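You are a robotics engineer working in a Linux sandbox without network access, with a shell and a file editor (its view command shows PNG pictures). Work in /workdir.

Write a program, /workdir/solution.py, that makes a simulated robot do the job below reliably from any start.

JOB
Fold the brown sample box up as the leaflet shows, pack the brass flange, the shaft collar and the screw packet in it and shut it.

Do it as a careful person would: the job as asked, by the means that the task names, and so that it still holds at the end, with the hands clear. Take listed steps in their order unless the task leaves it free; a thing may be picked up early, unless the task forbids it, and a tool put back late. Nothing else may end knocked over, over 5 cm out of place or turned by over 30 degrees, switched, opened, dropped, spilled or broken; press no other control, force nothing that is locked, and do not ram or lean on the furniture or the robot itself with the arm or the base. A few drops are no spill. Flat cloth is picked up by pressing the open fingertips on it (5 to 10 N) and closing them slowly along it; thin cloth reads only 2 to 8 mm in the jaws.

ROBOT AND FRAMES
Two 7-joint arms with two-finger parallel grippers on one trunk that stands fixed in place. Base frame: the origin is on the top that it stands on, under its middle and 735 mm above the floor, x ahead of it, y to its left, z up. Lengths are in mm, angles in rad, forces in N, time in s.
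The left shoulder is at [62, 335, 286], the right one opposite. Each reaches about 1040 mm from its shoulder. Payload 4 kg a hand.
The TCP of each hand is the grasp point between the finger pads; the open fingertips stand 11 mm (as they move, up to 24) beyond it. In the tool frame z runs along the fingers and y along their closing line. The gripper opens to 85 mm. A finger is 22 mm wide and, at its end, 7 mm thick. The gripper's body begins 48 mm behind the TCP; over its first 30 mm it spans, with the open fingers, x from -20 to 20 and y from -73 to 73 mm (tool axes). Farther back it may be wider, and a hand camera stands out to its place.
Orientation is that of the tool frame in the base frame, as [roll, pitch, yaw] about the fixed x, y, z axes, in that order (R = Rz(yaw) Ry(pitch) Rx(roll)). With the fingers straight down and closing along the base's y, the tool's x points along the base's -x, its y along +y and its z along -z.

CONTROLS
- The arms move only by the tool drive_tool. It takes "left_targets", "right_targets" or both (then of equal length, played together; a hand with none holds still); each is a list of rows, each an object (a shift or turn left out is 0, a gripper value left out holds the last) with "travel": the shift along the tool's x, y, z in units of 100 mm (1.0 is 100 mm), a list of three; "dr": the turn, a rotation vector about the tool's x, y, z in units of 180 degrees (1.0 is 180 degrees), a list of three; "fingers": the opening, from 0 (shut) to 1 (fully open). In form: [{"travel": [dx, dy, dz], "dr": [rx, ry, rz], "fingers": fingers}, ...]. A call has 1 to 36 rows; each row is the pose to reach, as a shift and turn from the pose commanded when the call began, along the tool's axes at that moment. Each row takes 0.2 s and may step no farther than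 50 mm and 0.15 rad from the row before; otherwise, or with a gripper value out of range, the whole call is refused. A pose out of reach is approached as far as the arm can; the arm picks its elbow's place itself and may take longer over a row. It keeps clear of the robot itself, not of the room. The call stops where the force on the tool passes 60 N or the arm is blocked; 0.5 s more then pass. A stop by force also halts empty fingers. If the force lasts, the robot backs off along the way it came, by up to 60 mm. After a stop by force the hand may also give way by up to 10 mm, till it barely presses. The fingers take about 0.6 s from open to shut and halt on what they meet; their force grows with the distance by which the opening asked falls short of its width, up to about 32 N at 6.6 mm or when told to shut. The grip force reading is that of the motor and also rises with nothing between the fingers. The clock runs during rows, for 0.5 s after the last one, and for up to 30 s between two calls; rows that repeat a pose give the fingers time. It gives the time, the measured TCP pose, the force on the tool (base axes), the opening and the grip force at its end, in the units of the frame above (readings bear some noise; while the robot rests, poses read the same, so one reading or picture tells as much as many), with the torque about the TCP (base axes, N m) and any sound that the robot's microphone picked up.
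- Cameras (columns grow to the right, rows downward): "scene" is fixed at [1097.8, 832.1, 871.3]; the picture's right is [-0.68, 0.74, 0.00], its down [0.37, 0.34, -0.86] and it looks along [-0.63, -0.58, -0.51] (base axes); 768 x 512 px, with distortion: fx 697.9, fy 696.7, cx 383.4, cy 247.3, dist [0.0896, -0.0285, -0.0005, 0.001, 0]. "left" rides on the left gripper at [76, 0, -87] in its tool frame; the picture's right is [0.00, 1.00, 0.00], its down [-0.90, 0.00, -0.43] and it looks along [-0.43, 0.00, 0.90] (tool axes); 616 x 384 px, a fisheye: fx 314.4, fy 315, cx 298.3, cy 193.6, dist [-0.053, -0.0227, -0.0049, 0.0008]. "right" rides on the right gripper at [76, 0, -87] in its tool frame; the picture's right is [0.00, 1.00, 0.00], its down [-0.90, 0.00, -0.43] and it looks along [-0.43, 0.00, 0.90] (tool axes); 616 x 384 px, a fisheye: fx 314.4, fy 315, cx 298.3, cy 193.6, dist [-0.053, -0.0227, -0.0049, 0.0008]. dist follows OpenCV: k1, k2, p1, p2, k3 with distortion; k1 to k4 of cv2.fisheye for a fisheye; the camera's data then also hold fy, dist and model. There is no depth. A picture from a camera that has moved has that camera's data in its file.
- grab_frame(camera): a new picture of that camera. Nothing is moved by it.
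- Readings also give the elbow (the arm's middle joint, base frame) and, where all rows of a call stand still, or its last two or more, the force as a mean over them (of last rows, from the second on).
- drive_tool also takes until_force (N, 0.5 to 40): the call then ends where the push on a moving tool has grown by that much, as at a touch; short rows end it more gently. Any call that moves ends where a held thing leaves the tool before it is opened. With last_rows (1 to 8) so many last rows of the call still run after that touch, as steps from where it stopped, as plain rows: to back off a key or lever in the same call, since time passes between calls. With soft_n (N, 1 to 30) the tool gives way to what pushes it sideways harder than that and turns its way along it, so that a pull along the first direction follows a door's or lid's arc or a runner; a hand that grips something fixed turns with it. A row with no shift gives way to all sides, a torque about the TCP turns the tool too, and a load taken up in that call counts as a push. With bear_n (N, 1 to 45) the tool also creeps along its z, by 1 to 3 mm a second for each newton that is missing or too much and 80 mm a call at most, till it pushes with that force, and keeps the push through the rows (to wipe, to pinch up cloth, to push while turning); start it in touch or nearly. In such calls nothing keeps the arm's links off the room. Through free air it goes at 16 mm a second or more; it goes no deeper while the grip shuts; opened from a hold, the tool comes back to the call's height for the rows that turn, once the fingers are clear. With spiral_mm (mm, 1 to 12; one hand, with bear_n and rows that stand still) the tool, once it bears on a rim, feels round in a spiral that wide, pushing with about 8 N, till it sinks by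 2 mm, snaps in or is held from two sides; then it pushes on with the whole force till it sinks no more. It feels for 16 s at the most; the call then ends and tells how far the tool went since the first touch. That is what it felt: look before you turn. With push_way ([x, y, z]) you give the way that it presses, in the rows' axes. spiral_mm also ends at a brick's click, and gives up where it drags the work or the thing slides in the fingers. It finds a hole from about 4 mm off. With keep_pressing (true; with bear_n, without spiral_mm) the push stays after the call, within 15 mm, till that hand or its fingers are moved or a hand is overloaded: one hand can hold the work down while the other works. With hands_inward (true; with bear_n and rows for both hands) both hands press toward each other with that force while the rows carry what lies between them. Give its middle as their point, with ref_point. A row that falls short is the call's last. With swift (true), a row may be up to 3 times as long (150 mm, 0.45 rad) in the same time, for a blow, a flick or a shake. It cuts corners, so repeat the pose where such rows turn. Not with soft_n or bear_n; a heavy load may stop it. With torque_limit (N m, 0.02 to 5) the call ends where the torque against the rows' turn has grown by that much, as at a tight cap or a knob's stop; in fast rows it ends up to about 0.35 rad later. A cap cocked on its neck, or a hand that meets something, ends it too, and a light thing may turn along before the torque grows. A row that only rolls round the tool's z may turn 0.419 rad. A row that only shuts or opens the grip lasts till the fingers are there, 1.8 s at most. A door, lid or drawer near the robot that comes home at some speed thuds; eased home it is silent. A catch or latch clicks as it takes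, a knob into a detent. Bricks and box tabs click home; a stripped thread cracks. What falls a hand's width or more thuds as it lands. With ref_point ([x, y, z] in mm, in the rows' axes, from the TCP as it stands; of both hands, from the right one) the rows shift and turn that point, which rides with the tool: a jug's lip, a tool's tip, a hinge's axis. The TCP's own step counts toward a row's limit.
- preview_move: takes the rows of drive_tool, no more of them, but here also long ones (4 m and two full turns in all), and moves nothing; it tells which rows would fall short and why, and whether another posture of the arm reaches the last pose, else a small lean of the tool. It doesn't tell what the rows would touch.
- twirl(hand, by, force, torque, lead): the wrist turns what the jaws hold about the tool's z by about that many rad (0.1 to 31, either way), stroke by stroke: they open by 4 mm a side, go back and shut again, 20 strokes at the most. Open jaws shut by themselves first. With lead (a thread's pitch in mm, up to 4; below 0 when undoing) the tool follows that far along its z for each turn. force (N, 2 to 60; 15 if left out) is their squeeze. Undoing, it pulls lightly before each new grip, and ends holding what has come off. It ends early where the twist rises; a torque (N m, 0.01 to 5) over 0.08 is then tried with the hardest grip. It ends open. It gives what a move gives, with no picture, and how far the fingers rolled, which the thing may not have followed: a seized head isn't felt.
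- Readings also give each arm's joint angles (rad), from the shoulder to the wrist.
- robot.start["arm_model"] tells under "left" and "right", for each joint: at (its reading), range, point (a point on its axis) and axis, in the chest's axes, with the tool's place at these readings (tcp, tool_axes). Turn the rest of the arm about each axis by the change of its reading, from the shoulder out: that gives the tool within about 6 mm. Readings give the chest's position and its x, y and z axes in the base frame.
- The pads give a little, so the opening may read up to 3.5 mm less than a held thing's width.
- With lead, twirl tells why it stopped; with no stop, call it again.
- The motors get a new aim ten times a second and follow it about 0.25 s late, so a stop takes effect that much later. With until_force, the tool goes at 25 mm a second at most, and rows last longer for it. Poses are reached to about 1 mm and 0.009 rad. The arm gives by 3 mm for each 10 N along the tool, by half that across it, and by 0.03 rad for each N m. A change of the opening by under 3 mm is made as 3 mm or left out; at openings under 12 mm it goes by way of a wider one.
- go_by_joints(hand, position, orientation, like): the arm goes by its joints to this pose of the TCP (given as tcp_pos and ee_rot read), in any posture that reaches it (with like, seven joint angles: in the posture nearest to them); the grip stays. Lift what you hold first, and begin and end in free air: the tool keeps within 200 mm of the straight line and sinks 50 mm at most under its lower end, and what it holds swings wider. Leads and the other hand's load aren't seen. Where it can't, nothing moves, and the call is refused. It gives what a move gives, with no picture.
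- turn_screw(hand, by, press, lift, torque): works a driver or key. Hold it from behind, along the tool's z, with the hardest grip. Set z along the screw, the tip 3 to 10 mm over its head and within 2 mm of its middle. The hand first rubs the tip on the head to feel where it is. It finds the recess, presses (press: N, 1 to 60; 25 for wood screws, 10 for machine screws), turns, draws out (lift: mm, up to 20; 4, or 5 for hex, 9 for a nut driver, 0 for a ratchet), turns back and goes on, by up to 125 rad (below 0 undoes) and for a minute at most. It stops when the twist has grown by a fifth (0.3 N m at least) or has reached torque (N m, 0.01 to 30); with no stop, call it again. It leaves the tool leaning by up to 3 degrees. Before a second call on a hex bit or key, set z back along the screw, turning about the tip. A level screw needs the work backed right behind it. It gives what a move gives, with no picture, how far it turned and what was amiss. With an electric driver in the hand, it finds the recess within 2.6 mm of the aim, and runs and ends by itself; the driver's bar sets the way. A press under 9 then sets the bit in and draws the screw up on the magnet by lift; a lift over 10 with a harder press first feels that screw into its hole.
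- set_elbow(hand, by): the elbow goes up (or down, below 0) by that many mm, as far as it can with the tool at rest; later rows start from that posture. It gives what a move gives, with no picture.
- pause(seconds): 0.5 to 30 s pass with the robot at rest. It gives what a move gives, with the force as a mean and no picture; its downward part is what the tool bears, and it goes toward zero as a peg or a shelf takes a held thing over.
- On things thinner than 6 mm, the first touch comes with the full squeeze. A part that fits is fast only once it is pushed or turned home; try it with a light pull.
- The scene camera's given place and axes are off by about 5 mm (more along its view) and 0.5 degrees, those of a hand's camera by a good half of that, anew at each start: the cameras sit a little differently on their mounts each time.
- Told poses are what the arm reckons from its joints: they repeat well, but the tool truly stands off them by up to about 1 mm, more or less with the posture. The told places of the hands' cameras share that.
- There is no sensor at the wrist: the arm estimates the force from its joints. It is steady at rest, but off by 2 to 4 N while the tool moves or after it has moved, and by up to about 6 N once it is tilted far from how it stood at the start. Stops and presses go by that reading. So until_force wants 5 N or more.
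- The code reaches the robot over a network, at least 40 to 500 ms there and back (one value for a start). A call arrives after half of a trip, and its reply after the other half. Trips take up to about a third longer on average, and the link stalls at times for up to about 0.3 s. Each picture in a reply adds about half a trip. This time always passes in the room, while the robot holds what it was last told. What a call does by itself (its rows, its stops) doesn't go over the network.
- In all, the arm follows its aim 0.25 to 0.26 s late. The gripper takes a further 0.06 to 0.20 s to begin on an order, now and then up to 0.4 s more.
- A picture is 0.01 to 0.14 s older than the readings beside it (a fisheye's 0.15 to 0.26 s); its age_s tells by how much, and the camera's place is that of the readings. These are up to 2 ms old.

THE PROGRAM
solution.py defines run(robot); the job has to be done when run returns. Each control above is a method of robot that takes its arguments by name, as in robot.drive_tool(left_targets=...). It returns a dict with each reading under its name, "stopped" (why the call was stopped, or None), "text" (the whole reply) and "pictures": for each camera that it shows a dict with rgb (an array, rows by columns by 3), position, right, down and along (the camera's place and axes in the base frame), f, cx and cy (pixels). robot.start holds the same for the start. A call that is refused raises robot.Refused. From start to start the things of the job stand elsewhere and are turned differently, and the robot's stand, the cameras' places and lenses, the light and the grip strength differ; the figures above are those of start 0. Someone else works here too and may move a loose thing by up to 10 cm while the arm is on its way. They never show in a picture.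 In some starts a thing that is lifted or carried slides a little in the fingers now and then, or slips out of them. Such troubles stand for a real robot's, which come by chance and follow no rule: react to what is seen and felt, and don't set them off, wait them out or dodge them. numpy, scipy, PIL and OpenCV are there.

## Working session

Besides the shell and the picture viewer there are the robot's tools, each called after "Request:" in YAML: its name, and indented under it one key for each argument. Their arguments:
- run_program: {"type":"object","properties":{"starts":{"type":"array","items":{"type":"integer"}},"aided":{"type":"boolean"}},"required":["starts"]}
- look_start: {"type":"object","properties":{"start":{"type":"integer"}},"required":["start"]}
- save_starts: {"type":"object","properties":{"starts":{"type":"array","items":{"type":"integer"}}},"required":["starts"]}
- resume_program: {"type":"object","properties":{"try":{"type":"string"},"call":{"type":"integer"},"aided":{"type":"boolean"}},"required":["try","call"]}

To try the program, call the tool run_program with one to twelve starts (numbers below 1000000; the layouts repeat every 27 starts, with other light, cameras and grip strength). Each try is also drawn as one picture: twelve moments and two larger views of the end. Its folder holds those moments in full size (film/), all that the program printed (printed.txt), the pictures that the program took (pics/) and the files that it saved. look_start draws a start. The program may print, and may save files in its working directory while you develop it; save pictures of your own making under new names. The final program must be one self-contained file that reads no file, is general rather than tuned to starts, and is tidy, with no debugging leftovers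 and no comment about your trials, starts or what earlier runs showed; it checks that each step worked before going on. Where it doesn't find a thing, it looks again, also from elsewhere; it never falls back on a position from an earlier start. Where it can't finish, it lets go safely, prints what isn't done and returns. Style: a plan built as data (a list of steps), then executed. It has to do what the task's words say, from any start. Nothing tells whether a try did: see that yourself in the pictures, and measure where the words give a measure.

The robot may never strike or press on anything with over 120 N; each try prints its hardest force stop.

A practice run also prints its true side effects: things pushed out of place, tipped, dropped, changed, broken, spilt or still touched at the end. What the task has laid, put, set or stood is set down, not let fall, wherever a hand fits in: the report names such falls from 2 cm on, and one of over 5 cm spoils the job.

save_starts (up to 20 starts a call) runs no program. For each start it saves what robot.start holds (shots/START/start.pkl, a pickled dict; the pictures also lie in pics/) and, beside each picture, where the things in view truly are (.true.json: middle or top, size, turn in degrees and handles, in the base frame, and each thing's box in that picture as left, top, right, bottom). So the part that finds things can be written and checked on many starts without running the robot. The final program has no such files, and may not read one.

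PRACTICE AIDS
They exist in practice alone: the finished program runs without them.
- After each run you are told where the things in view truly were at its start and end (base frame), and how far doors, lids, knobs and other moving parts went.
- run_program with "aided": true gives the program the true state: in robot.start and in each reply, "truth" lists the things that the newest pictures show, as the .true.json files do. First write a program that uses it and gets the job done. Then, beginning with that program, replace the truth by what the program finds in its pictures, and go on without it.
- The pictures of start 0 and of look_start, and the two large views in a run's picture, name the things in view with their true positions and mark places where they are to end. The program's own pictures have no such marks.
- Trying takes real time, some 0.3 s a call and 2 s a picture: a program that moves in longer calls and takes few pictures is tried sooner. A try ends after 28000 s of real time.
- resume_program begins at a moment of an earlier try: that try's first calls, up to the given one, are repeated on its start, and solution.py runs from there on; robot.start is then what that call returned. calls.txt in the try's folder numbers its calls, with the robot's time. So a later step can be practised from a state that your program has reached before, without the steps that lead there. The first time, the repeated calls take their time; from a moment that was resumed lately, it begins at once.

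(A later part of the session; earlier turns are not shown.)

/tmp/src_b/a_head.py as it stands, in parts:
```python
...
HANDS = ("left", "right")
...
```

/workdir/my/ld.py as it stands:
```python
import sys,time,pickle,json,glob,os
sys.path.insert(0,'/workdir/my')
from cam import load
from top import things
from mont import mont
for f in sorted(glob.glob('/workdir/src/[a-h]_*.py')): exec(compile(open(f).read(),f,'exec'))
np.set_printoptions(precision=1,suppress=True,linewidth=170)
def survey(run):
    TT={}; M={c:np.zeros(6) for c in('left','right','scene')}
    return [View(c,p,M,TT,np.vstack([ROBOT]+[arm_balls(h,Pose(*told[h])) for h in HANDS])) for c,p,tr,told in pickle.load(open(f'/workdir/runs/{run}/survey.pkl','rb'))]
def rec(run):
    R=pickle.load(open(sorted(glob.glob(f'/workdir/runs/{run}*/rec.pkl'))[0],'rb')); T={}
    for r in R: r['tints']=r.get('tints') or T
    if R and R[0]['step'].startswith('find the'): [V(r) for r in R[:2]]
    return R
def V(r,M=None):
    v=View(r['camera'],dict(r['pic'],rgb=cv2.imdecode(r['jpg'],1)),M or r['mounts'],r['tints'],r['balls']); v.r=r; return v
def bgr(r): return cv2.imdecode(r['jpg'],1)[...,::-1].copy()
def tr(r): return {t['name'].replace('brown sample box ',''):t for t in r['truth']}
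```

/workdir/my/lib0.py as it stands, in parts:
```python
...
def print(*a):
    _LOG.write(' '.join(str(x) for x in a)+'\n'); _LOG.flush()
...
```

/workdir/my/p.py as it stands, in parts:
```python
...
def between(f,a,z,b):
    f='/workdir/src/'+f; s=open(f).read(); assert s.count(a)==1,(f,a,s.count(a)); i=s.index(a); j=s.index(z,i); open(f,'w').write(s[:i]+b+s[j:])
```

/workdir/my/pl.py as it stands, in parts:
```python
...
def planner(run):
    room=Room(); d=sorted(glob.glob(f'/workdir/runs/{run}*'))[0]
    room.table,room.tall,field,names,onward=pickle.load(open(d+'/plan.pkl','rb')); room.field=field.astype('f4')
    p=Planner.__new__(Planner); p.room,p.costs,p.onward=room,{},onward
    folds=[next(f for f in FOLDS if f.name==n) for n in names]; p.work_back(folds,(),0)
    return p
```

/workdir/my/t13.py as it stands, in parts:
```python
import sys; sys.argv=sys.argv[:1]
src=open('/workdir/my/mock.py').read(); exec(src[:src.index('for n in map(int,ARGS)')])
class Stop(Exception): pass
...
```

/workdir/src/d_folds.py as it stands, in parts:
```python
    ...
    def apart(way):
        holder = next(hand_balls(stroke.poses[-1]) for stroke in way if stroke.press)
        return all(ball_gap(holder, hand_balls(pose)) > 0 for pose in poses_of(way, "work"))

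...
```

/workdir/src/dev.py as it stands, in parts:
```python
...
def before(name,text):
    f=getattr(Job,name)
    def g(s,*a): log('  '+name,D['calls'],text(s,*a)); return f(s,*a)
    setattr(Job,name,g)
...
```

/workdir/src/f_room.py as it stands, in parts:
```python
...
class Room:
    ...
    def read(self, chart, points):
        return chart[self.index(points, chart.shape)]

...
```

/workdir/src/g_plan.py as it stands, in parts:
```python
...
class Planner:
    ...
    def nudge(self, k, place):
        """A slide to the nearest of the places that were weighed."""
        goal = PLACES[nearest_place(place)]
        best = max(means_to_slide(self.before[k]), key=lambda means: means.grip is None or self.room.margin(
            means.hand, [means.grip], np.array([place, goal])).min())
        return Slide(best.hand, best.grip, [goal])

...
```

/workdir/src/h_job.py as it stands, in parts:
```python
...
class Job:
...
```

```bash
cd /workdir/src; tail -n +291 h_job.py
```

```text
            raise Trouble(f"the {name} has been moved")
        arms.arrive(hand, carried(raised(grasp.pose, HOVER), source))
        self.in_hand = name
        arms.move(hand, [carried(raised(grasp.pose, z), source) for z in (30, 12, 4, 0)])
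        if not -6 < arms.grip(hand, 0) - grasp.width < 4:
            raise Trouble(f"the {name} is not rightly in the fingers")
        arms.load[hand] = load_of(name, grasp)
        arms.move(hand, [raised(arms.told[hand], LIFT)])

    def approach_tray(self, hand, high):
        """Take the load, just over the table, to under the last free one of these poses outside the tray.

        Gives that pose's number, and how far a touch on the table shows the load to have slid in the fingers.
        """
        arms = self.arms
        low = [raised(pose, LIFT - OVER_WALL) for pose in high]
        outside = takewhile(lambda pose: not self.in_tray(tip_of(pose), 20), low)
        last = max([0] + [i for i, pose in enumerate(outside) if (arms.leeway(hand, [pose]) > (0, 5, 0, 12, 0)).all()])
        route = arms.route(hand, low[0], [low[last]])
        if not route or max(pose.p[2] for pose in route) > high[0].p[2]:
            last, route = 0, []
        arms.move(hand, route)
        arms.lower(hand, LIFT)
        sag = np.clip(arms.measured(hand).p[2] - (low[last].p[2] - LIFT), 0, 12)
        arms.move(hand, [raised(low[last], sag)])
        arms.told[hand] = arms.measured(hand)._replace(gap=0.0)
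        return last, sag

    def lift_in(self, hand, down):
        """Lift the load only as much as the wall asks, and only while the box is seen to be there."""
        arms, ends = self.arms, (raised(self.arms.told[hand], OVER_WALL - LIFT), raised(down, OVER_WALL - CARD))
        arms.make_room(hand, glide(hand, *ends), 30)
        high = [ends[0], *arms.way_to(hand, *ends, things=0)]
        last, sag = self.approach_tray(hand, high)
        high = [raised(pose, sag) for pose in high]
        for ahead, back in (([high[last], *high[last:]], high[last::-1]),
                            ([raised(down, 20), raised(down, LIFT)], high[::-1])):
            if self.box_is_gone(*HANDS):
                arms.move(hand, back[:1] + back)
                raise Trouble("the box has been moved")
            arms.move(hand, ahead)

    def transfer(self, name, grasp, source, target, floor=0.0):
        """Move an item to a place on the table, or on the box's floor."""
        arms, hand = self.arms, grasp.hand
        down = carried(raised(grasp.pose, floor), target)._replace(gap=0.0)
        self.take(name, grasp, source)
        try:
            if floor:
                self.lift_in(hand, down)
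            else:
                arms.arrive(hand, raised(down, LIFT))
        finally:
            self.items[name] = np.r_[tip_of(arms.told[hand])[:2], target[2]]
        if arms.measured(hand).gap < grasp.width - 8:
            raise Trouble(f"the {name} has slipped out")
        arms.set_down(hand, LIFT + 0.5)
        arms.move(hand, [raised(arms.told[hand], HOVER)])
        arms.grip(hand, grasp.pose.gap)
        self.find(name, [self.view(hand)])
        self.in_hand = None

    def in_box(self, name):
        """An item's place in the box frame."""
        x, y, yaw = self.items[name]
        return np.r_[in_box_frame(np.array([x, y, 0]), self.place)[:2], yaw - self.place[2]]

    def in_tray(self, spot, beyond=0):
        return (np.abs(in_box_frame(at_height(spot, 0), self.place)[:2]) - beyond < (65, 50)).all()

    def reach_of(self, grasp, places):
        return self.room.margin(grasp.hand, [grasp.pose, raised(grasp.pose, HOVER)], places)

    def effort(self, grasp, places):
        """Leaning, reaching across or back and having little leeway all count against a grasp."""
        return (3 * grasp.lean + 2 * np.maximum(0, -SIDE[grasp.hand] * places[:, 1])
                + 2 * np.maximum(0, 120 - places[:, 0]) + shortfall(self.reach_of(grasp, places) - 2))

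    def carrying_leeway(self, way, name, grasp, source, target):
        ends = [carried(raised(grasp.pose, LIFT), end) for end in (source, target)]
        return self.arms.leeway(grasp.hand, way(grasp.hand, *ends), load_of(name, grasp))

    def park(self, name, swept, tray):
        """Move an item to a spot that the box will not cover and from which it can go into the tray."""
        item, slot = ITEMS[name], within(ITEMS[name].slot, tray)
        free = (swept > item.radius + 28) & (self.room.table > 45) & (self.room.field[..., 2] > 55)
        for other in set(self.items) - {name}:
            free &= norm(self.room.cells[..., :2] - self.items[other][:2]) > 90
        cells = self.room.cells[::4, ::4][free[::4, ::4]]
        spots = (cells[:, None] + np.outer(np.arange(0, 360, 30), UP)).reshape(-1, 3)
        packing = list(grasps(item, item.most_lean, 1))
        efforts = np.array([self.effort(grasp, spots) + self.effort(grasp, slot[None]) for grasp in packing])
        later = (efforts.min(0) + norm(spots[:, :2] - tray[:2]) / 3
                 + shortfall((self.room.read(swept, spots) - item.radius) / 3))
        options = []
        for grasp, source in self.picks(name, 50, 2):
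            cost = (self.effort(grasp, source[None]) + norm(spots[:, :2] - source[:2]) / 2
                    + self.effort(grasp, spots) + later)
            options += [(cost[i], grasp, source, i) for i in np.argsort(cost)[:180:3]]
        if not options:
            raise Trouble(f"the {name} is out of reach")

        def with_detours(option):
            cost, grasp, source, i = option
            barred = (self.carrying_leeway(way, name, grasp, source, spots[i])[:ARM].min() < 5
                      for way in (glide, over_the_top))
            onward = self.carrying_leeway(glide, name, packing[np.argmin(efforts[:, i])], spots[i], slot)
            return cost + 400 * sum(takewhile(bool, barred)) + 400 * (onward[:THINGS].min() < 0)

        _, grasp, source, i = min(sorted(options, key=lambda option: option[0])[:300], key=with_detours)
        self.transfer(name, grasp, source, spots[i])
        if norm((self.items[name] - spots[i])[:2]) > 12:
            raise Trouble(f"the {name} did not arrive")

    def clear_table(self, k):
        swept, tray = self.planner.swept(range(k, TRAY_FOLDS), self.place)
        for name in sorted(set(ITEMS) - set(self.packed), key=lambda name: -self.items[name][0]):
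            if self.room.read(swept, at_height(self.items[name], 0)) < ITEMS[name].radius + 17:
                self.park(name, swept, tray)

    # the steps

    def fold(self, k):
        """Make fold k, unless it is seen to be made already."""
        fold = self.planner.folds[k]

        def lacking():
            return [name for name, least in fold.least.items() if self.angles.get(name, 0) < least]

        if lacking():
            way, worker = self.bring(k)
            hands = {"hold": OTHER[worker], "work": worker}
            self.hover(hands, way)
            if self.locate([self.view(hand) for hand in HANDS]) > 8:
                raise Trouble("the box has been moved")
            self.hover(hands, way)
            self.perform(hands, way[:1])
            if self.box_is_gone(worker):
                raise Trouble("the box has been moved")
            self.bending = self.planner.before[k], fold.angles
            self.perform(hands, way[1:])
            self.locate([self.view(hand) for hand in HANDS])
        for name in lacking():
            raise Trouble(f"the {name} stands at {self.angles[name]:.0f} degrees only")

    def perform(self, hands, strokes):
        arms = self.arms
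        arms.clicks = 0
        for stroke in strokes:
            if not (stroke.seeks_slots and arms.clicks >= 2):
                arms.move(hands[stroke.role], [carried(pose, self.place) for pose in stroke.poses], stroke.step)
            if stroke.press:
                arms.press(hands[stroke.role], stroke.press)
            if stroke.dwell:
                arms.wait(stroke.dwell)

    def hover(self, hands, way):
        goals = {hand: carried(poses_of(way, role)[0], self.place) for role, hand in hands.items()}
        for hand in [*goals] * 2:
            if norm(self.arms.told[hand].p - goals[hand].p) > 8 or norm(self.arms.told[hand].R[:, 0] - goals[hand].R[:, 0]) > 0.1:
                self.arms.travel(hand, goals[hand])
        if any(norm(self.arms.told[hand].p - goal.p) > 8 for hand, goal in goals.items()):
            raise Trouble("the hands are in each other's way")

    def pack(self, name):
        """Take an item to its slot in the tray and see that it lies there."""
        def off_slot():
            return norm((self.in_box(name) - ITEMS[name].slot)[:2])

        if off_slot() > 12 and self.put_in(name):
            self.locate([self.view(hand) for hand in HANDS])
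            if off_slot() > 12:
                raise Trouble(f"the {name} is not where it belongs")
        self.packed[name] = self.in_box(name)

    def put_in(self, name):
        """Move an item into its slot, by way of a handier spot where it lies awkwardly.

        Gives False for an item that lies elsewhere in the tray and cannot be taken hold of there.
        """
        item = ITEMS[name]
        if max(self.reach_of(grasp, within(item.slot, self.place)[None]) for grasp in grasps(item, 20, 1)) < 5:
            self.bring(TRAY_FOLDS - 1)
        target = within(item.slot, self.place)
        for least in (0, -999):
            options = [(self.effort(grasp, np.array([source, target])).sum(), grasp, source)
                       for grasp, source in self.picks(name, item.most_lean, 1)
                       if self.reach_of(grasp, target[None]) > 3
                       and self.carrying_leeway(glide, name, grasp, source, target)[:THINGS].min() > least]
            if options:
                self.transfer(name, *min(options, key=lambda option: option[0])[1:], target, CARD)
                return True
            if self.in_tray(self.items[name]):
                return False
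            self.park(name, *self.planner.swept(range(TRAY_FOLDS, TRAY_FOLDS), self.place))
        raise Trouble(f"no hand can take the {name} to its place")

    def stand_back(self):
        for hand in HANDS:
            self.arms.travel(hand, AT_EASE[hand])

    def let_go(self):
        """Set down or release whatever is held, and lift both hands clear; the pressing one last."""
        arms = self.arms
        for hand in sorted(HANDS, key=lambda hand: arms.reply[hand + "_wrist_force"][2]):
            pose = arms.told[hand] = arms.measured(hand)
            if len(arms.load[hand]) and pose.gap > 20:
                arms.told[hand] = pose._replace(gap=0.0)
                arms.set_down(hand, tip_of(pose)[2] - 4)
            elif pose.gap > 2 and tip_of(pose)[2] < FREE_AIR:
                arms.grip(hand, min(85, pose.gap + 12))
            arms.load[hand] = np.zeros((0, 4))
            arms.move(hand, [raised(arms.told[hand], max(0, 120 - tip_of(pose)[2]))], step=20)

    def recover(self):
        """Let go, and see where the box and the item last handled are now."""
        self.let_go()
        if self.planner:
            self.locate(self.look_round(0))
        if self.in_hand:
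            self.find(self.in_hand)
            self.in_hand = None


TRIES = 8
PLAN = [
    ("unfold the arms", Job.unfold_arms),
    ("find the blank and the items", Job.survey),
    ("check the cameras", Job.calibrate),
    ("choose where to fold", Job.lay_out),
    *[(f"fold the {FOLDS[k].name}", Job.fold, k) for k in range(TRAY_FOLDS)],
    *[(f"pack the {name}", Job.pack, name) for name in ITEMS],
    *[(f"fold the {FOLDS[k].name}", Job.fold, k) for k in range(TRAY_FOLDS, len(FOLDS))],
    ("take the hands away", Job.stand_back),
]
```

```bash
cd /workdir/src; cat dev.py x2.py; cat ../my/mk.sh ../my/sum.sh ../my/l.sh ../my/p.py; cat ../my/mock.py
```

```text
# ---- dev hooks
import pickle, time
np.set_printoptions(precision=1, suppress=True, linewidth=200)
LOG=open('log.txt','w'); REC=[]; TRUTH={}; D={'step':'','calls':0,'t0':time.time()}
def log(*a): print(*a,file=LOG,flush=True)
def short(n): return ''.join(w[0] for w in n.split())
class Spy:
    def __init__(s,r): s._r=r; s.Refused=r.Refused; s.start=r.start
    def __getattr__(s,n):
        def f(**k):
            r=getattr(s._r,n)(**k); D['calls']+=1; D['t']=r.get('t',D.get('t'))
            if n=='grab_frame':
                D['truth']=r.get('truth') or []
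                for t in D['truth']: TRUTH[t['name'].replace('brown sample box ','')]=t
            else:
                if r['stopped']: log('   STOP',D['calls'],n,r['stopped'][:90])
                if 'short by' in r['text']: log('   SHORT',D['calls'],[l for l in r['text'].split('\n') if 'short by' in l][0][:160])
                if 'heard' in r['text']: log('   HEARD',D['calls'],[l for l in r['text'].split('\n') if 'heard' in l][0][:80])
                if n=='set_elbow': D['elbows']=D.get('elbows',0)+1
                if n=='go_by_joints': log('  ',n,k['hand'],np.round(r[k['hand']+'_joint angles'],2).tolist())
                for h in HANDS:
                    q=np.array(r[h+'_joint angles'])
                    if h+'_targets' in k:
                        if q[1]<0.03 or abs(q[6])>2.9 or abs(q[4])>2.6 or abs(q[2])>1.3: log('   JOINTS',D['calls'],h,q.round(2).tolist())
                        D['fmax']=max(D.get('fmax',0),norm(np.array(r[h+'_wrist_force'])))
            return r
        return f
def true_angles(): return {n:t['now'] for n,t in TRUTH.items() if 'now' in t}
_view=Job.view
def view(s,c):
    v=_view(s,c); v.n=len(REC); D['views']=D.get('views',[])[-1:]+[v]
    REC.append(dict(camera=c,pic={k:x for k,x in v.picture.items() if k!='rgb'},jpg=cv2.imencode('.png',v.picture['rgb'])[1],truth=D['truth'],step=D['step'],place=s.place,angles=dict(s.angles),items=dict(s.items),mounts={k:m.copy() for k,m in s.mounts.items()},balls=v.in_the_way,tints=dict(s.tints),call=D['calls']))
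    return v
Job.view=view
def err(s):
    b=TRUTH.get('brown sample box')
    return np.r_[s.place[:2]-b['centre'][:2],wrap(s.place[2]-b['yaw'])] if b else ''
_fit=fit_box
def fit_box(*a,**k):
    f=_fit(*a,**k); D['fits']=D.get('fits','')+f' {len(f.found)}/{len(f.missed)}/{f.spread:.2f}'; return f
def wrap_method(name,after):
    f=getattr(Job,name)
    def g(s,*a):
        r=f(s,*a); after(s,r,*a); return r
    g.__name__=name; setattr(Job,name,g)
def fits(): return D.pop('fits','')
wrap_method('locate',lambda s,r,v,*sh: log('  loc',D['calls'],f'v{len(REC)-1}',s.place,'err',err(s),f'moved {r:.1f}',fits()))
wrap_method('find',lambda s,r,n,v=(): log('  find',D['calls'],f'v{len(REC)-1}',n[6:],r,'err',r[:2]-TRUTH[n]['centre'][:2] if n in TRUTH else '',wrap(2*(r[2]-TRUTH[n]['yaw']+90))/2 if 'pack' in n and n in TRUTH else ''))
wrap_method('calibrate',lambda s,r: log('  cal',s.place,'err',err(s),fits(),s.mounts['left'].round(2).tolist(),s.mounts['right'].round(2).tolist()))
wrap_method('survey',lambda s,r: log('  survey',s.place,'err',err(s),fits()))
wrap_method('bring',lambda s,r,k: log('  way',D['calls'],[w is r[0] for w in s.planner.folds[k].ways].index(True),r[1],'margin %.0f'%s.planner.fold_margins(k,s.place[None]).max()))
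_fold=Job.fold
def fold(s,k):
    try: _fold(s,k)
    finally: log('  true',{short(n):int(a) for n,a in true_angles().items() if abs(a)>2},'\n  mine',{short(n):int(a) for n,a in s.angles.items()},'fmax %.0f'%D.pop('fmax',0))
Job.fold=fold
_grip=Arms.grip
def grip(s,h,g):
    r=_grip(s,h,g)
    if g==0: log('  grip',D['calls'],h,r,s.reply[h+'_gripper_force'],tip_of(s.measured(h)),s.reply[h+'_wrist_force'])
    return r
Arms.grip=grip
def before(name,text):
    f=getattr(Job,name)
    def g(s,*a): log('  '+name,D['calls'],text(s,*a)); return f(s,*a)
    setattr(Job,name,g)
before('transfer',lambda s,n,g,a,b,fl=0:f'{n[6:]} {g.hand} lean {g.lean} w {g.width} {a} -> {b}')
_gone=Job.box_is_gone
def gone(s,*hs):
    r=_gone(s,*hs); e=[find_edges(v,s.place,s.angles,4) for v in D['views'][-len(hs):]]
    if r or len(hs)>1: log('  gone' if r else '  there',D['calls'],f'v{len(REC)-1}',[(len(x.panel),len(x.missed)) for x in e],err(s),[tip_of(s.arms.told[h]) for h in HANDS if len(s.arms.load[h])])
    return r
Job.box_is_gone=gone
before('slide',lambda s,sl:f'{sl.hand} {sl.grip.p[0]:.0f} n={len(sl.places)} -> {sl.places[-1]}')
before('drag',lambda s,w:f'{w}'); before('shove',lambda s,w:f'{w:.0f}')
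_drive=Arms.drive
def drive(s,h,rows,o):
    n=_drive(s,h,rows,o); m=s.measured(h); d=m.p-rows[-1].p; a=norm(Rotation.from_matrix(m.R.T@rows[-1].R).as_rotvec(degrees=True))
    if tip_of(m)[2]>80 and (norm(d)>1 or a>.7): log('  mine sync',D['calls'],h,d,'%.1f'%a)
    return n
Arms.drive=drive
STATES={}
def staged(i,what,f):
    def g(job,*a):
        D['step']=what; log(f"{what} [call {D['calls']} t={D.get('t',0):.0f} real={time.time()-D['t0']:.0f}]")
        STATES[D['calls']]=pickle.dumps((i,{k:v for k,v in job.__dict__.items() if k not in('room','arms','planner','overviews')},{h:tuple(p) for h,p in job.arms.told.items()},D.get('plan'),TRUTH))
        pickle.dump(STATES,open('states.pkl','wb'))
        if what==STOP_AT: raise SystemExit
        try: r=getattr(job,f.__name__)(*a)
        except Trouble as e: log('  TROUBLE',D['calls'],str(e)[:90]); raise
        if f.__name__=='lay_out':
            p=job.planner; pickle.dump((job.room.table.astype('f4'),job.room.tall.astype('f4'),job.room.field.astype('f2'),[f.name for f in p.folds],p.onward),open('plan.pkl','wb'))
        return r
    return g
STOP_AT=None
PLAN=[(w,staged(i,w,f),*a) for i,(w,f,*a) in enumerate(PLAN)]
_run=run
def run(robot):
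    try: _run(Spy(robot))
    except SystemExit: pass
    finally: pickle.dump(REC,open('rec.pkl','wb'))
def resume0(robot,run,v,call):
    r=pickle.load(open(f'/workdir/runs/{run}/rec.pkl','rb'))[v]; j=Job(Spy(robot)); j.place,j.angles,j.items=r['place'],r['angles'],r['items']; j.mounts.update(r['mounts']); j.note_things(); D['calls']=call; return j
def resume(robot,run,call,replan=False):
    i,state,told,plan,truth=pickle.loads(pickle.load(open(f'/workdir/runs/{run}/states.pkl','rb'))[call]); TRUTH.update(truth)
    j=Job(Spy(robot)); j.__dict__.update(state); j.arms.told={h:Pose(*p) for h,p in told.items()}; D['calls']=call; D['plan']=plan or run; j.note_things()
    j.room.table,j.room.tall,field,names,onward=pickle.load(open(f"/workdir/runs/{D['plan']}/plan.pkl",'rb')); j.room.field=field.astype('f4')
    p=j.planner=Planner.__new__(Planner); p.room,p.costs,p.onward=j.room,{},onward
    folds=[next(f for f in FOLDS if f.name==n) for n in names]; p.work_back(folds,(),0)
    if replan: p.work_back(folds,range(max(0,PLAN[i][2] if 'fold the' in PLAN[i][0] else TRAY_FOLDS),len(folds)),np.zeros(len(PLACES)))
    return j,i
def go_on(run_name,call,stop=None,replan=False):
    def run(robot):
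        global Job,PLAN,STOP_AT
        j,i=resume(robot,run_name,call,replan); Job=lambda r:j; PLAN=PLAN[i:]; STOP_AT=stop
        try: _run(None)
        except SystemExit: pass
        finally: pickle.dump(REC,open('rec.pkl','wb'))
    return run
def ang(): return ' '.join(f'{short(n)}={a:.0f}' for n,a in true_angles().items() if abs(a)>.4)
def tplace(): b=TRUTH['brown sample box']; return np.r_[b['centre'][:2],b['yaw']]
def watch(j,k,fine=(),upto=None,pick=None):
    ways=FOLDS[k].ways; m=way_margins(j.room,ways,j.place[None])[...,0]; i,w=pick or np.unravel_index(np.argmax(m.clip(None,14)),m.shape)
    way=ways[i]; A=j.arms; hands={'work':HANDS[w],'hold':HANDS[1-w]}; j.hover(hands,way); log(FOLDS[k].name,len(ways),i,w,'%.0f'%m.max())
    play(j,hands,way[:upto],fine); return hands
def play(j,hands,way,fine=()):
    A=j.arms; old={}
    for n,st in enumerate(way):
        h=hands[st.role]; P=[carried(p,j.place) for p in st.poses]
        for part in ([[p] for p in P] if n in fine else [P]):
            try: A.move(h,part,st.step)
            except Trouble as e: log('TROUBLE',str(e)[:60])
            F=turn(-UP*j.place[2])@A.reply[h+'_wrist_force']; o=A.reply[h+'_opening']; t=in_box_frame(tip_of(A.measured(h)),j.place)
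            if not st.press:
                j.view(hands['work']); now={short(a):round(b) for a,b in true_angles().items()}; now['|']=str(tplace().astype(int))
                log(f"#{D['calls']} s{n}{st.role[0]} v{len(REC)-1}",t.round().astype(int),'F',F.round().astype(int),f'o{o:.0f}',' '.join(f'{a}={b}' for a,b in now.items() if old.get(a,0)!=b)); old=now
        if st.press: A.press(h,st.press); j.view(h) if n else 0; log('  pressed',in_box_frame(tip_of(A.measured(h)),j.place),A.reply[h+'_wrist_force'],ang() if n else '')
        if st.dwell: A.wait(st.dwell)
def saving(f):
    def run(robot):
        try: f(robot)
        finally: pickle.dump(REC,open('rec.pkl','wb'))
    return run
TRIES=6

def quick(j,hands,way,off=(0,0),see=()):
    A=j.arms; place=within((*off,0),j.place)
    for n,st in enumerate(way):
        h=hands[st.role]
        try: A.move(h,[carried(p,place) for p in st.poses],st.step)
        except Trouble as e: log('TROUBLE',str(e)[:60])
        if st.press: A.press(h,st.press)
        F=turn(-UP*j.place[2])@A.reply[h+'_wrist_force']; o=A.reply[h+'_opening']; t=in_box_frame(tip_of(A.measured(h)),place)
        if n in see: j.view(hands['work'])
        log(f"s{n}{st.role[0]}",t.round().astype(int),'F',F.round().astype(int),f'o{o:.0f}',' '.join(w for w in ang().split() if w[:2] in SHOW) if n in see else '')
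        if st.dwell: A.wait(st.dwell)
SHOW=('fw','wt','iw')
@saving
def run(robot):
    j,i=resume(robot,'082_start90',335); A=j.arms
    for k in 9,8:
        m=way_margins(j.room,FOLDS[k].ways,j.place[None])[...,0]; log(m.round().T)
        m[:3]=-99; i,w=np.unravel_index(np.argmax(m.clip(None,14)),m.shape)
        way=FOLDS[k].ways[i]; hands={'work':HANDS[w],'hold':HANDS[1-w]}; j.hover(hands,way); j.locate([j.view(h) for h in HANDS]); j.hover(hands,way); log(i,w)
        play(j,hands,way[:3]+[way[3]._replace(poses=way[3].poses[:10])],fine=(3,)); j.let_go()
cd /workdir/src; cat [a-i]_*.py $1 > ../solution.py
for d in /workdir/runs/$1_*; do echo "=== $(basename $d)"; grep -v -E "^  (loc|find|cal|survey|way|mine)|^(unfold|find the|check the|choose)|JOINTS" $d/log.txt | sed -e "s/[{}',]//g; s/: /=/g; s/  */ /g; s/real=[0-9]*//; s/^fold the //" | cut -c1-${2:-130}; done
cat /workdir/runs/$1*/log.txt | grep -v "mine sync" | sed "s/[{}',]//g; s/: /=/g; s/  */ /g" | cut -c1-${2:-130}
def sub(f,a,b):
    f='/workdir/src/'+f; s=open(f).read(); assert s.count(a)==1,(f,a[:60],s.count(a)); open(f,'w').write(s.replace(a,b))
def between(f,a,z,b):
    f='/workdir/src/'+f; s=open(f).read(); assert s.count(a)==1,(f,a,s.count(a)); i=s.index(a); j=s.index(z,i); open(f,'w').write(s[:i]+b+s[j:])
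import sys; ARGS=sys.argv[1:]; sys.argv=sys.argv[:1]
exec(open('/workdir/my/t5.py').read())
class Mock:
    class Refused(Exception): pass
    def __init__(s,n):
        s.start=pickle.load(open(f'/workdir/shots/{n}/start.pkl','rb')); s.r=dict(s.start); s.calls=s.rows=s.pics=0; s.width=None; s.high=0
    def out(s): s.calls+=1; return dict(s.r,text='',stopped=None)
    def drive_tool(s,**k):
        for h in HANDS:
            if h+'_targets' in k:
                R=Rotation.from_euler('xyz',s.r[h+'_ee_rot']).as_matrix(); p=np.array(s.r[h+'_tcp_pos']); t=k[h+'_targets'][-1]; s.rows+=len(k[h+'_targets'])
                p=p+R@np.array(t['travel'])*100; R=R@turn(np.array(t['dr'])*180)
                s.r[h+'_tcp_pos']=p; s.r[h+'_ee_rot']=Rotation.from_matrix(R).as_euler('xyz'); s.r[h+'_opening']=max(t['fingers']*85,s.width or 0)
                w=wrist_of(Pose(p,R,0)); s.r[h+'_elbow']=w-FOREARM*forearm_of(h,w)[0]; s.r[h+'_joint angles']=[0,.3,0,1,0,1,0]; s.high=max(s.high,s.job.arms.told[h].p[2]*0+tip_of(Pose(p,R,s.width or 0))[2] if len(s.job.arms.load[h]) else 0)
        return s.out()
    def pause(s,**k): return s.out()
    set_elbow=pause
class MJ(Job):
    def view(s,c): s.arms.robot.pics+=1
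    def survey(s):
        s.overview(0); T=things(s.n); b=T['brown sample box']; s.place=np.array([*b['centre'][:2],b['yaw']]); r=fake_room(s.n); s.room.__dict__.update(r.__dict__)
        for n in ITEMS: s.items[n]=np.array([*T[n]['centre'][:2],T[n]['yaw']-90 if 'packet' in n else 0])
        s.note_things()
    def box_is_gone(s,*h):
        if len(h)>1: print('@',*[tip_of(s.arms.told[k]._replace(gap=40)).astype(int) for k in HANDS if len(s.arms.load[k])],end='',sep='')
    def calibrate(s): s.look_round(1); s.look_round(0)
    def lay_out(s):
        f=f'/tmp/plan{s.n}.pkl'
        if os.path.exists(f): s.planner=pickle.load(open(f,'rb')); s.planner.room=s.room
        else:
            Job.lay_out(s); s.planner.room=None; pickle.dump(s.planner,open(f,'wb')); s.planner.room=s.room
    def locate(s,v): s.angles={**s.angles,**s.bending[1]}; s.bending={},{}; s.note_things(); return 0
    def find(s,n,v=()):
        if s.tg is not None and s.tg[1]: s.items[n]=s.tg[0]
        if s.tg is not None: s.tg[1]=True
        s.note_things(); return s.items[n]
    def transfer(s,n,g,a,b,fl=0):
        print(f' <{n[6:9]} {g.hand[0]} lean{np.degrees(np.arccos(-g.pose.R[2,2])):.0f} {b[:2].astype(int) if not fl else "box"}>',end=''); s.arms.robot.width=g.width; s.tg=[b,False]
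        try: Job.transfer(s,n,g,a,b,fl)
        finally: s.arms.robot.width=None; s.tg=None
    def slide(s,sl): print(' slide',sl.places[-1].astype(int),end=''); Job.slide(s,sl)
    def drag(s,w): print(' drag',w.astype(int),end=''); return Job.drag(s,w)
    def shove(s,w): print(' shove',int(w),end=''); return Job.shove(s,w)
_route=Arms.route
def route(s,h,a,g,**k):
    t=time.time(); r=_route(s,h,a,g,**k); g=g[0]
    if r and time.time()-t>1.5: print(' (%.0fs)'%(time.time()-t),end='')
    def d(p): return f'{tip_of(p).astype(int)} b{bearing_of(h,p):.0f} r{norm((wrist_of(p)-SHOULDER[h])[:2]):.0f} roll{roll_of(h,p):.0f} lean{np.degrees(np.arccos(-p.R[2,2])):.0f}'
    if r is None and os.environ.get('V'): print('\n   FAIL',h,'load',len(s.load[h]),d(a),s.leeway(h,[a]).astype(int),'->',d(g),s.leeway(h,[g]).astype(int),'direct',s.leeway(h,glide(h,a,g)).astype(int),'other',tip_of(s.told[OTHER[h]]).astype(int),'%.1fs'%(time.time()-t))
    if r and len(s.load[h]): s.robot.high=max(s.robot.high,max(tip_of(p._replace(gap=40))[2] for p in r))
    return r
Arms.route=route
search_box=lambda v,a,around,*r: np.array(around)
for n in map(int,ARGS):
    t=time.time(); m=Mock(n); j=MJ(m); j.n=n; m.job=j; j.tg=None; print(n,end=':')
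    for name,f,*a in PLAN:
        try: getattr(j,f.__name__)(*a)
        except Trouble as e: print(' !!',name,e,end=''); break
    print(' | high %.0f'%m.high,m.calls,m.rows,m.pics,'%.0fs'%(time.time()-t),flush=True)
```

```bash
cd /workdir; cat > /tmp/e.py <<'EOF'
exec(open('/workdir/my/p.py').read())
between('h_job.py','''            slides = self.planner.slides(k, self.place)
            flat = not''','''            if flat:
                self.shift_blank''','''            planned = self.planner.slides(k, self.place)
            slides, flat = planned or [self.planner.nudge(k, self.place)], not self.planner.before[k]
            will_do = margins.max() > (8 if flat else 3) - attempt and (attempt or flat or not planned)
            if will_do or apart(slides[-1].places[-1], self.place) < 3:
                i, j = np.unravel_index(np.argmax(margins.clip(None, 14)), margins.shape)
                return self.planner.folds[k].ways[i], HANDS[j]
''')
EOF
python /tmp/e.py; sed -n '/def bring/,/def slide/p' src/h_job.py; cat /tmp/m1.txt | tail -n +7; cat my/t5.py | head -40
```

```text
    def bring(self, k):
        """Slide the box to where fold k can be made; gives the best way and the working hand."""
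        for attempt in range(10):
            self.clear_table(k)
            margins = self.planner.fold_margins(k, self.place[None])[..., 0]
            planned = self.planner.slides(k, self.place)
            slides, flat = planned or [self.planner.nudge(k, self.place)], not self.planner.before[k]
            will_do = margins.max() > (8 if flat else 3) - attempt and (attempt or flat or not planned)
            if will_do or apart(slides[-1].places[-1], self.place) < 3:
                i, j = np.unravel_index(np.argmax(margins.clip(None, 14)), margins.shape)
                return self.planner.folds[k].ways[i], HANDS[j]
            if flat:
                self.shift_blank(slides[0].places[-1])
            else:
                for slide in slides:
                    self.slide(slide)
        raise Trouble("the box cannot be brought within reach")

    def slide(self, slide):
3: <pac r lean10 [ 250 -220]> <fla l lean10 [250 420]> slide [200  40  80] slide [220  20  10] <fla l lean10 box>@[189 133  26]@[173  29  63] <col l lean0 box>@[210 -82  21]@[258  44  58] <pac r lean10 box>@[ 233 -103   19]@[224  -7  56] slide [ 120 -100  -60] | high 64 291 2149 87 60s
exec(open('/workdir/my/ld.py').read())
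def fake_room(s,edge=None):
    T=things(s); r=Room(); X,Y=r.cells[...,0],r.cells[...,1]; B=T['brown sample box']['yaw']<0
    table=(X<(500 if B else edge or 310))&(X>(-120 if B else -260))&(Y>-600)&(Y<(400 if B else 560))
    tall=np.zeros_like(table)
    if B:
        L=T.get('leaflet',{'centre':[400,-350],'yaw':-90}); q=(r.cells-[*L['centre'][:2],0])@turn(UP*L['yaw']); tall=(abs(q[...,0])<210)&(abs(q[...,1])<97)
    else: tall=(X<-70)&(Y>160)&(Y<580)
    r.table=-distance_to(table); r.tall=distance_to(tall)
    r.field=np.minimum(r.field,np.maximum(r.tall[...,None].astype('f4'),r.heights-TALLEST)); r.tall=np.minimum(r.tall,FARTHEST-X)
    return r
def show(P,place):
    for k,f in enumerate(P.folds):
        for sl in P.slides(k,place):
            place=sl.places[-1]; print(' [',sl.hand,len(sl.places),place.astype(int),end=']')
        m=P.fold_margins(k,place[None]); print('',''.join(w[0] for w in f.name.split()),'%.0f'%m.max(),end=';')
    print()
if __name__=='__main__':
  for s in map(int,sys.argv[1:]):
    t=time.time(); r=fake_room(s); b=things(s)["brown sample box"]; place=np.array([*b["centre"][:2],b["yaw"]]); P=Planner(r,FOLDS,place)
    print(s,place,'%.0f s'%(time.time()-t)); show(P,place)
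```

```bash
cd /workdir; kill 13459; cat > /tmp/m12.py <<'EOF'
src=open('/workdir/my/mock.py').read()
src=src.replace("for n in map(int,ARGS):","""
_park=Job.park
def park(s,name,sw,tray):
    print('\\n park',name,s.items[name].astype(int),'box',s.place.astype(int),'tray',tray.astype(int),{k:v[:2].astype(int).tolist() for k,v in s.items.items()})
    return _park(s,name,sw,tray)
Job.park=park
for n in map(int,ARGS):""")
exec(src)
EOF
V=1 timeout 500 python /tmp/m12.py 12 18
```

```text
12:
 park brass flange [186 -14   0] box [  57 -186  -88] tray [260 -60 160] {'brass flange': [186, -14], 'shaft collar': [81, -37], 'screw packet': [23, -464]}
 <fla l lean0 [310 180]>
 park shaft collar [ 81 -37   0] box [  57 -186  -88] tray [260 -60 160] {'brass flange': [310, 180], 'shaft collar': [81, -37], 'screw packet': [23, -464]}
 <col l lean20 [410 140]> drag [163 106] drag [107  70] drag [52 34] slide [260 -60 160] <fla l lean0 box>@[300  28  25]@[292 -89  62] <col l lean0 box>@[312  39  20]@[214 -61  58]
 park screw packet [  23 -464 -168] box [260 -60 160] tray [260 -60 160] {'brass flange': [292, -89], 'shaft collar': [214, -61], 'screw packet': [23, -464]}
 <pac r lean30 [ 390 -220]> (8s) <pac r lean0 box>@[ 355 -167   18]@[268 -37  55] slide [ 260  160 -180] | high 306 316 2411 92 43s
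18:
 park shaft collar [292 191   0] box [167 -32 -94] tray [260  60  20] {'brass flange': [112, 118], 'shaft collar': [292, 191], 'screw packet': [99, -224]}
 <col l lean0 [410 340]>
 park brass flange [112 118   0] box [167 -32 -94] tray [260  60  20] {'brass flange': [112, 118], 'shaft collar': [410, 340], 'screw packet': [99, -224]}
 <fla l lean20 [ 50 160]>
 park screw packet [  99 -224 -157] box [167 -32 -94] tray [260  60  20] {'brass flange': [50, 160], 'shaft collar': [410, 340], 'screw packet': [99, -224]}
 <pac r lean50 [ -30 -180]> drag [-7 -8] shove 4 slide [260  60  20] <fla l lean20 box>@[126 100  29]@[209  59  66] <col l lean0 box>@[334 177  20]@[293  90  58] <pac l lean0 box>@[159 -41  18]@[268  37  55] (2s) slide [ 280  180 -180] | high 66 306 2264 90 44s
```

Request:
look_start:
  start: 12

```text
t: 0.0
left_tcp_pos: [369.6, -67.3, 266.9]
left_ee_rot: [3.141, -0.002, -3.142]
left_wrist_force: [0.0, 0.0, 0.0]
left_ft_torque: [0.0, 0.0, 0.0]
left_opening: 85.2
left_gripper_force: 0.0
left_joint angles: [0.949, 0.494, 0.072, 1.335, -0.037, 1.314, 2.265]
left_elbow: [181.1, 170.9, 655.9]
right_tcp_pos: [407.5, -632.0, 281.5]
right_ee_rot: [3.14, -0.002, -3.141]
right_wrist_force: [0.0, 0.0, 0.1]
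right_ft_torque: [0.0, 0.0, 0.0]
right_opening: 85.2
right_gripper_force: 0.1
right_joint angles: [-0.607, 0.384, 0.164, 1.463, -0.063, 1.302, -2.367]
right_elbow: [186.9, -424.8, 675.0]
chest position: [-0.1, 0.0, 285.7]
chest axes: [[1.0, 0.0, 0.0], [0.0, 1.0, 0.0], [0.0, 0.0, 1.0]]
pictures: runs/085_start12/pics/000_scene.png, runs/085_start12/pics/000_right.png, runs/085_start12/pics/000_left.png
```

View /workdir/runs/085_start12/pics/000_scene.png

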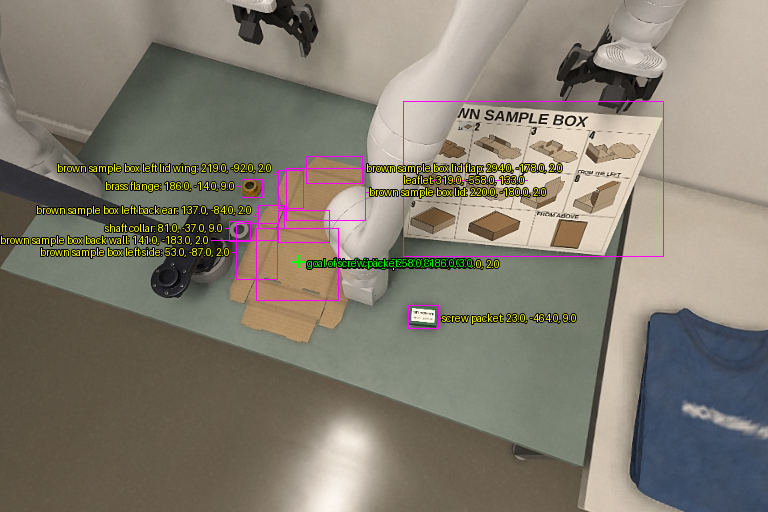

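```bash
cd /workdir; sh my/mk.sh dev.py; python -c "import ast;ast.parse(open('solution.py').read())"
```

```text
(no output)
```

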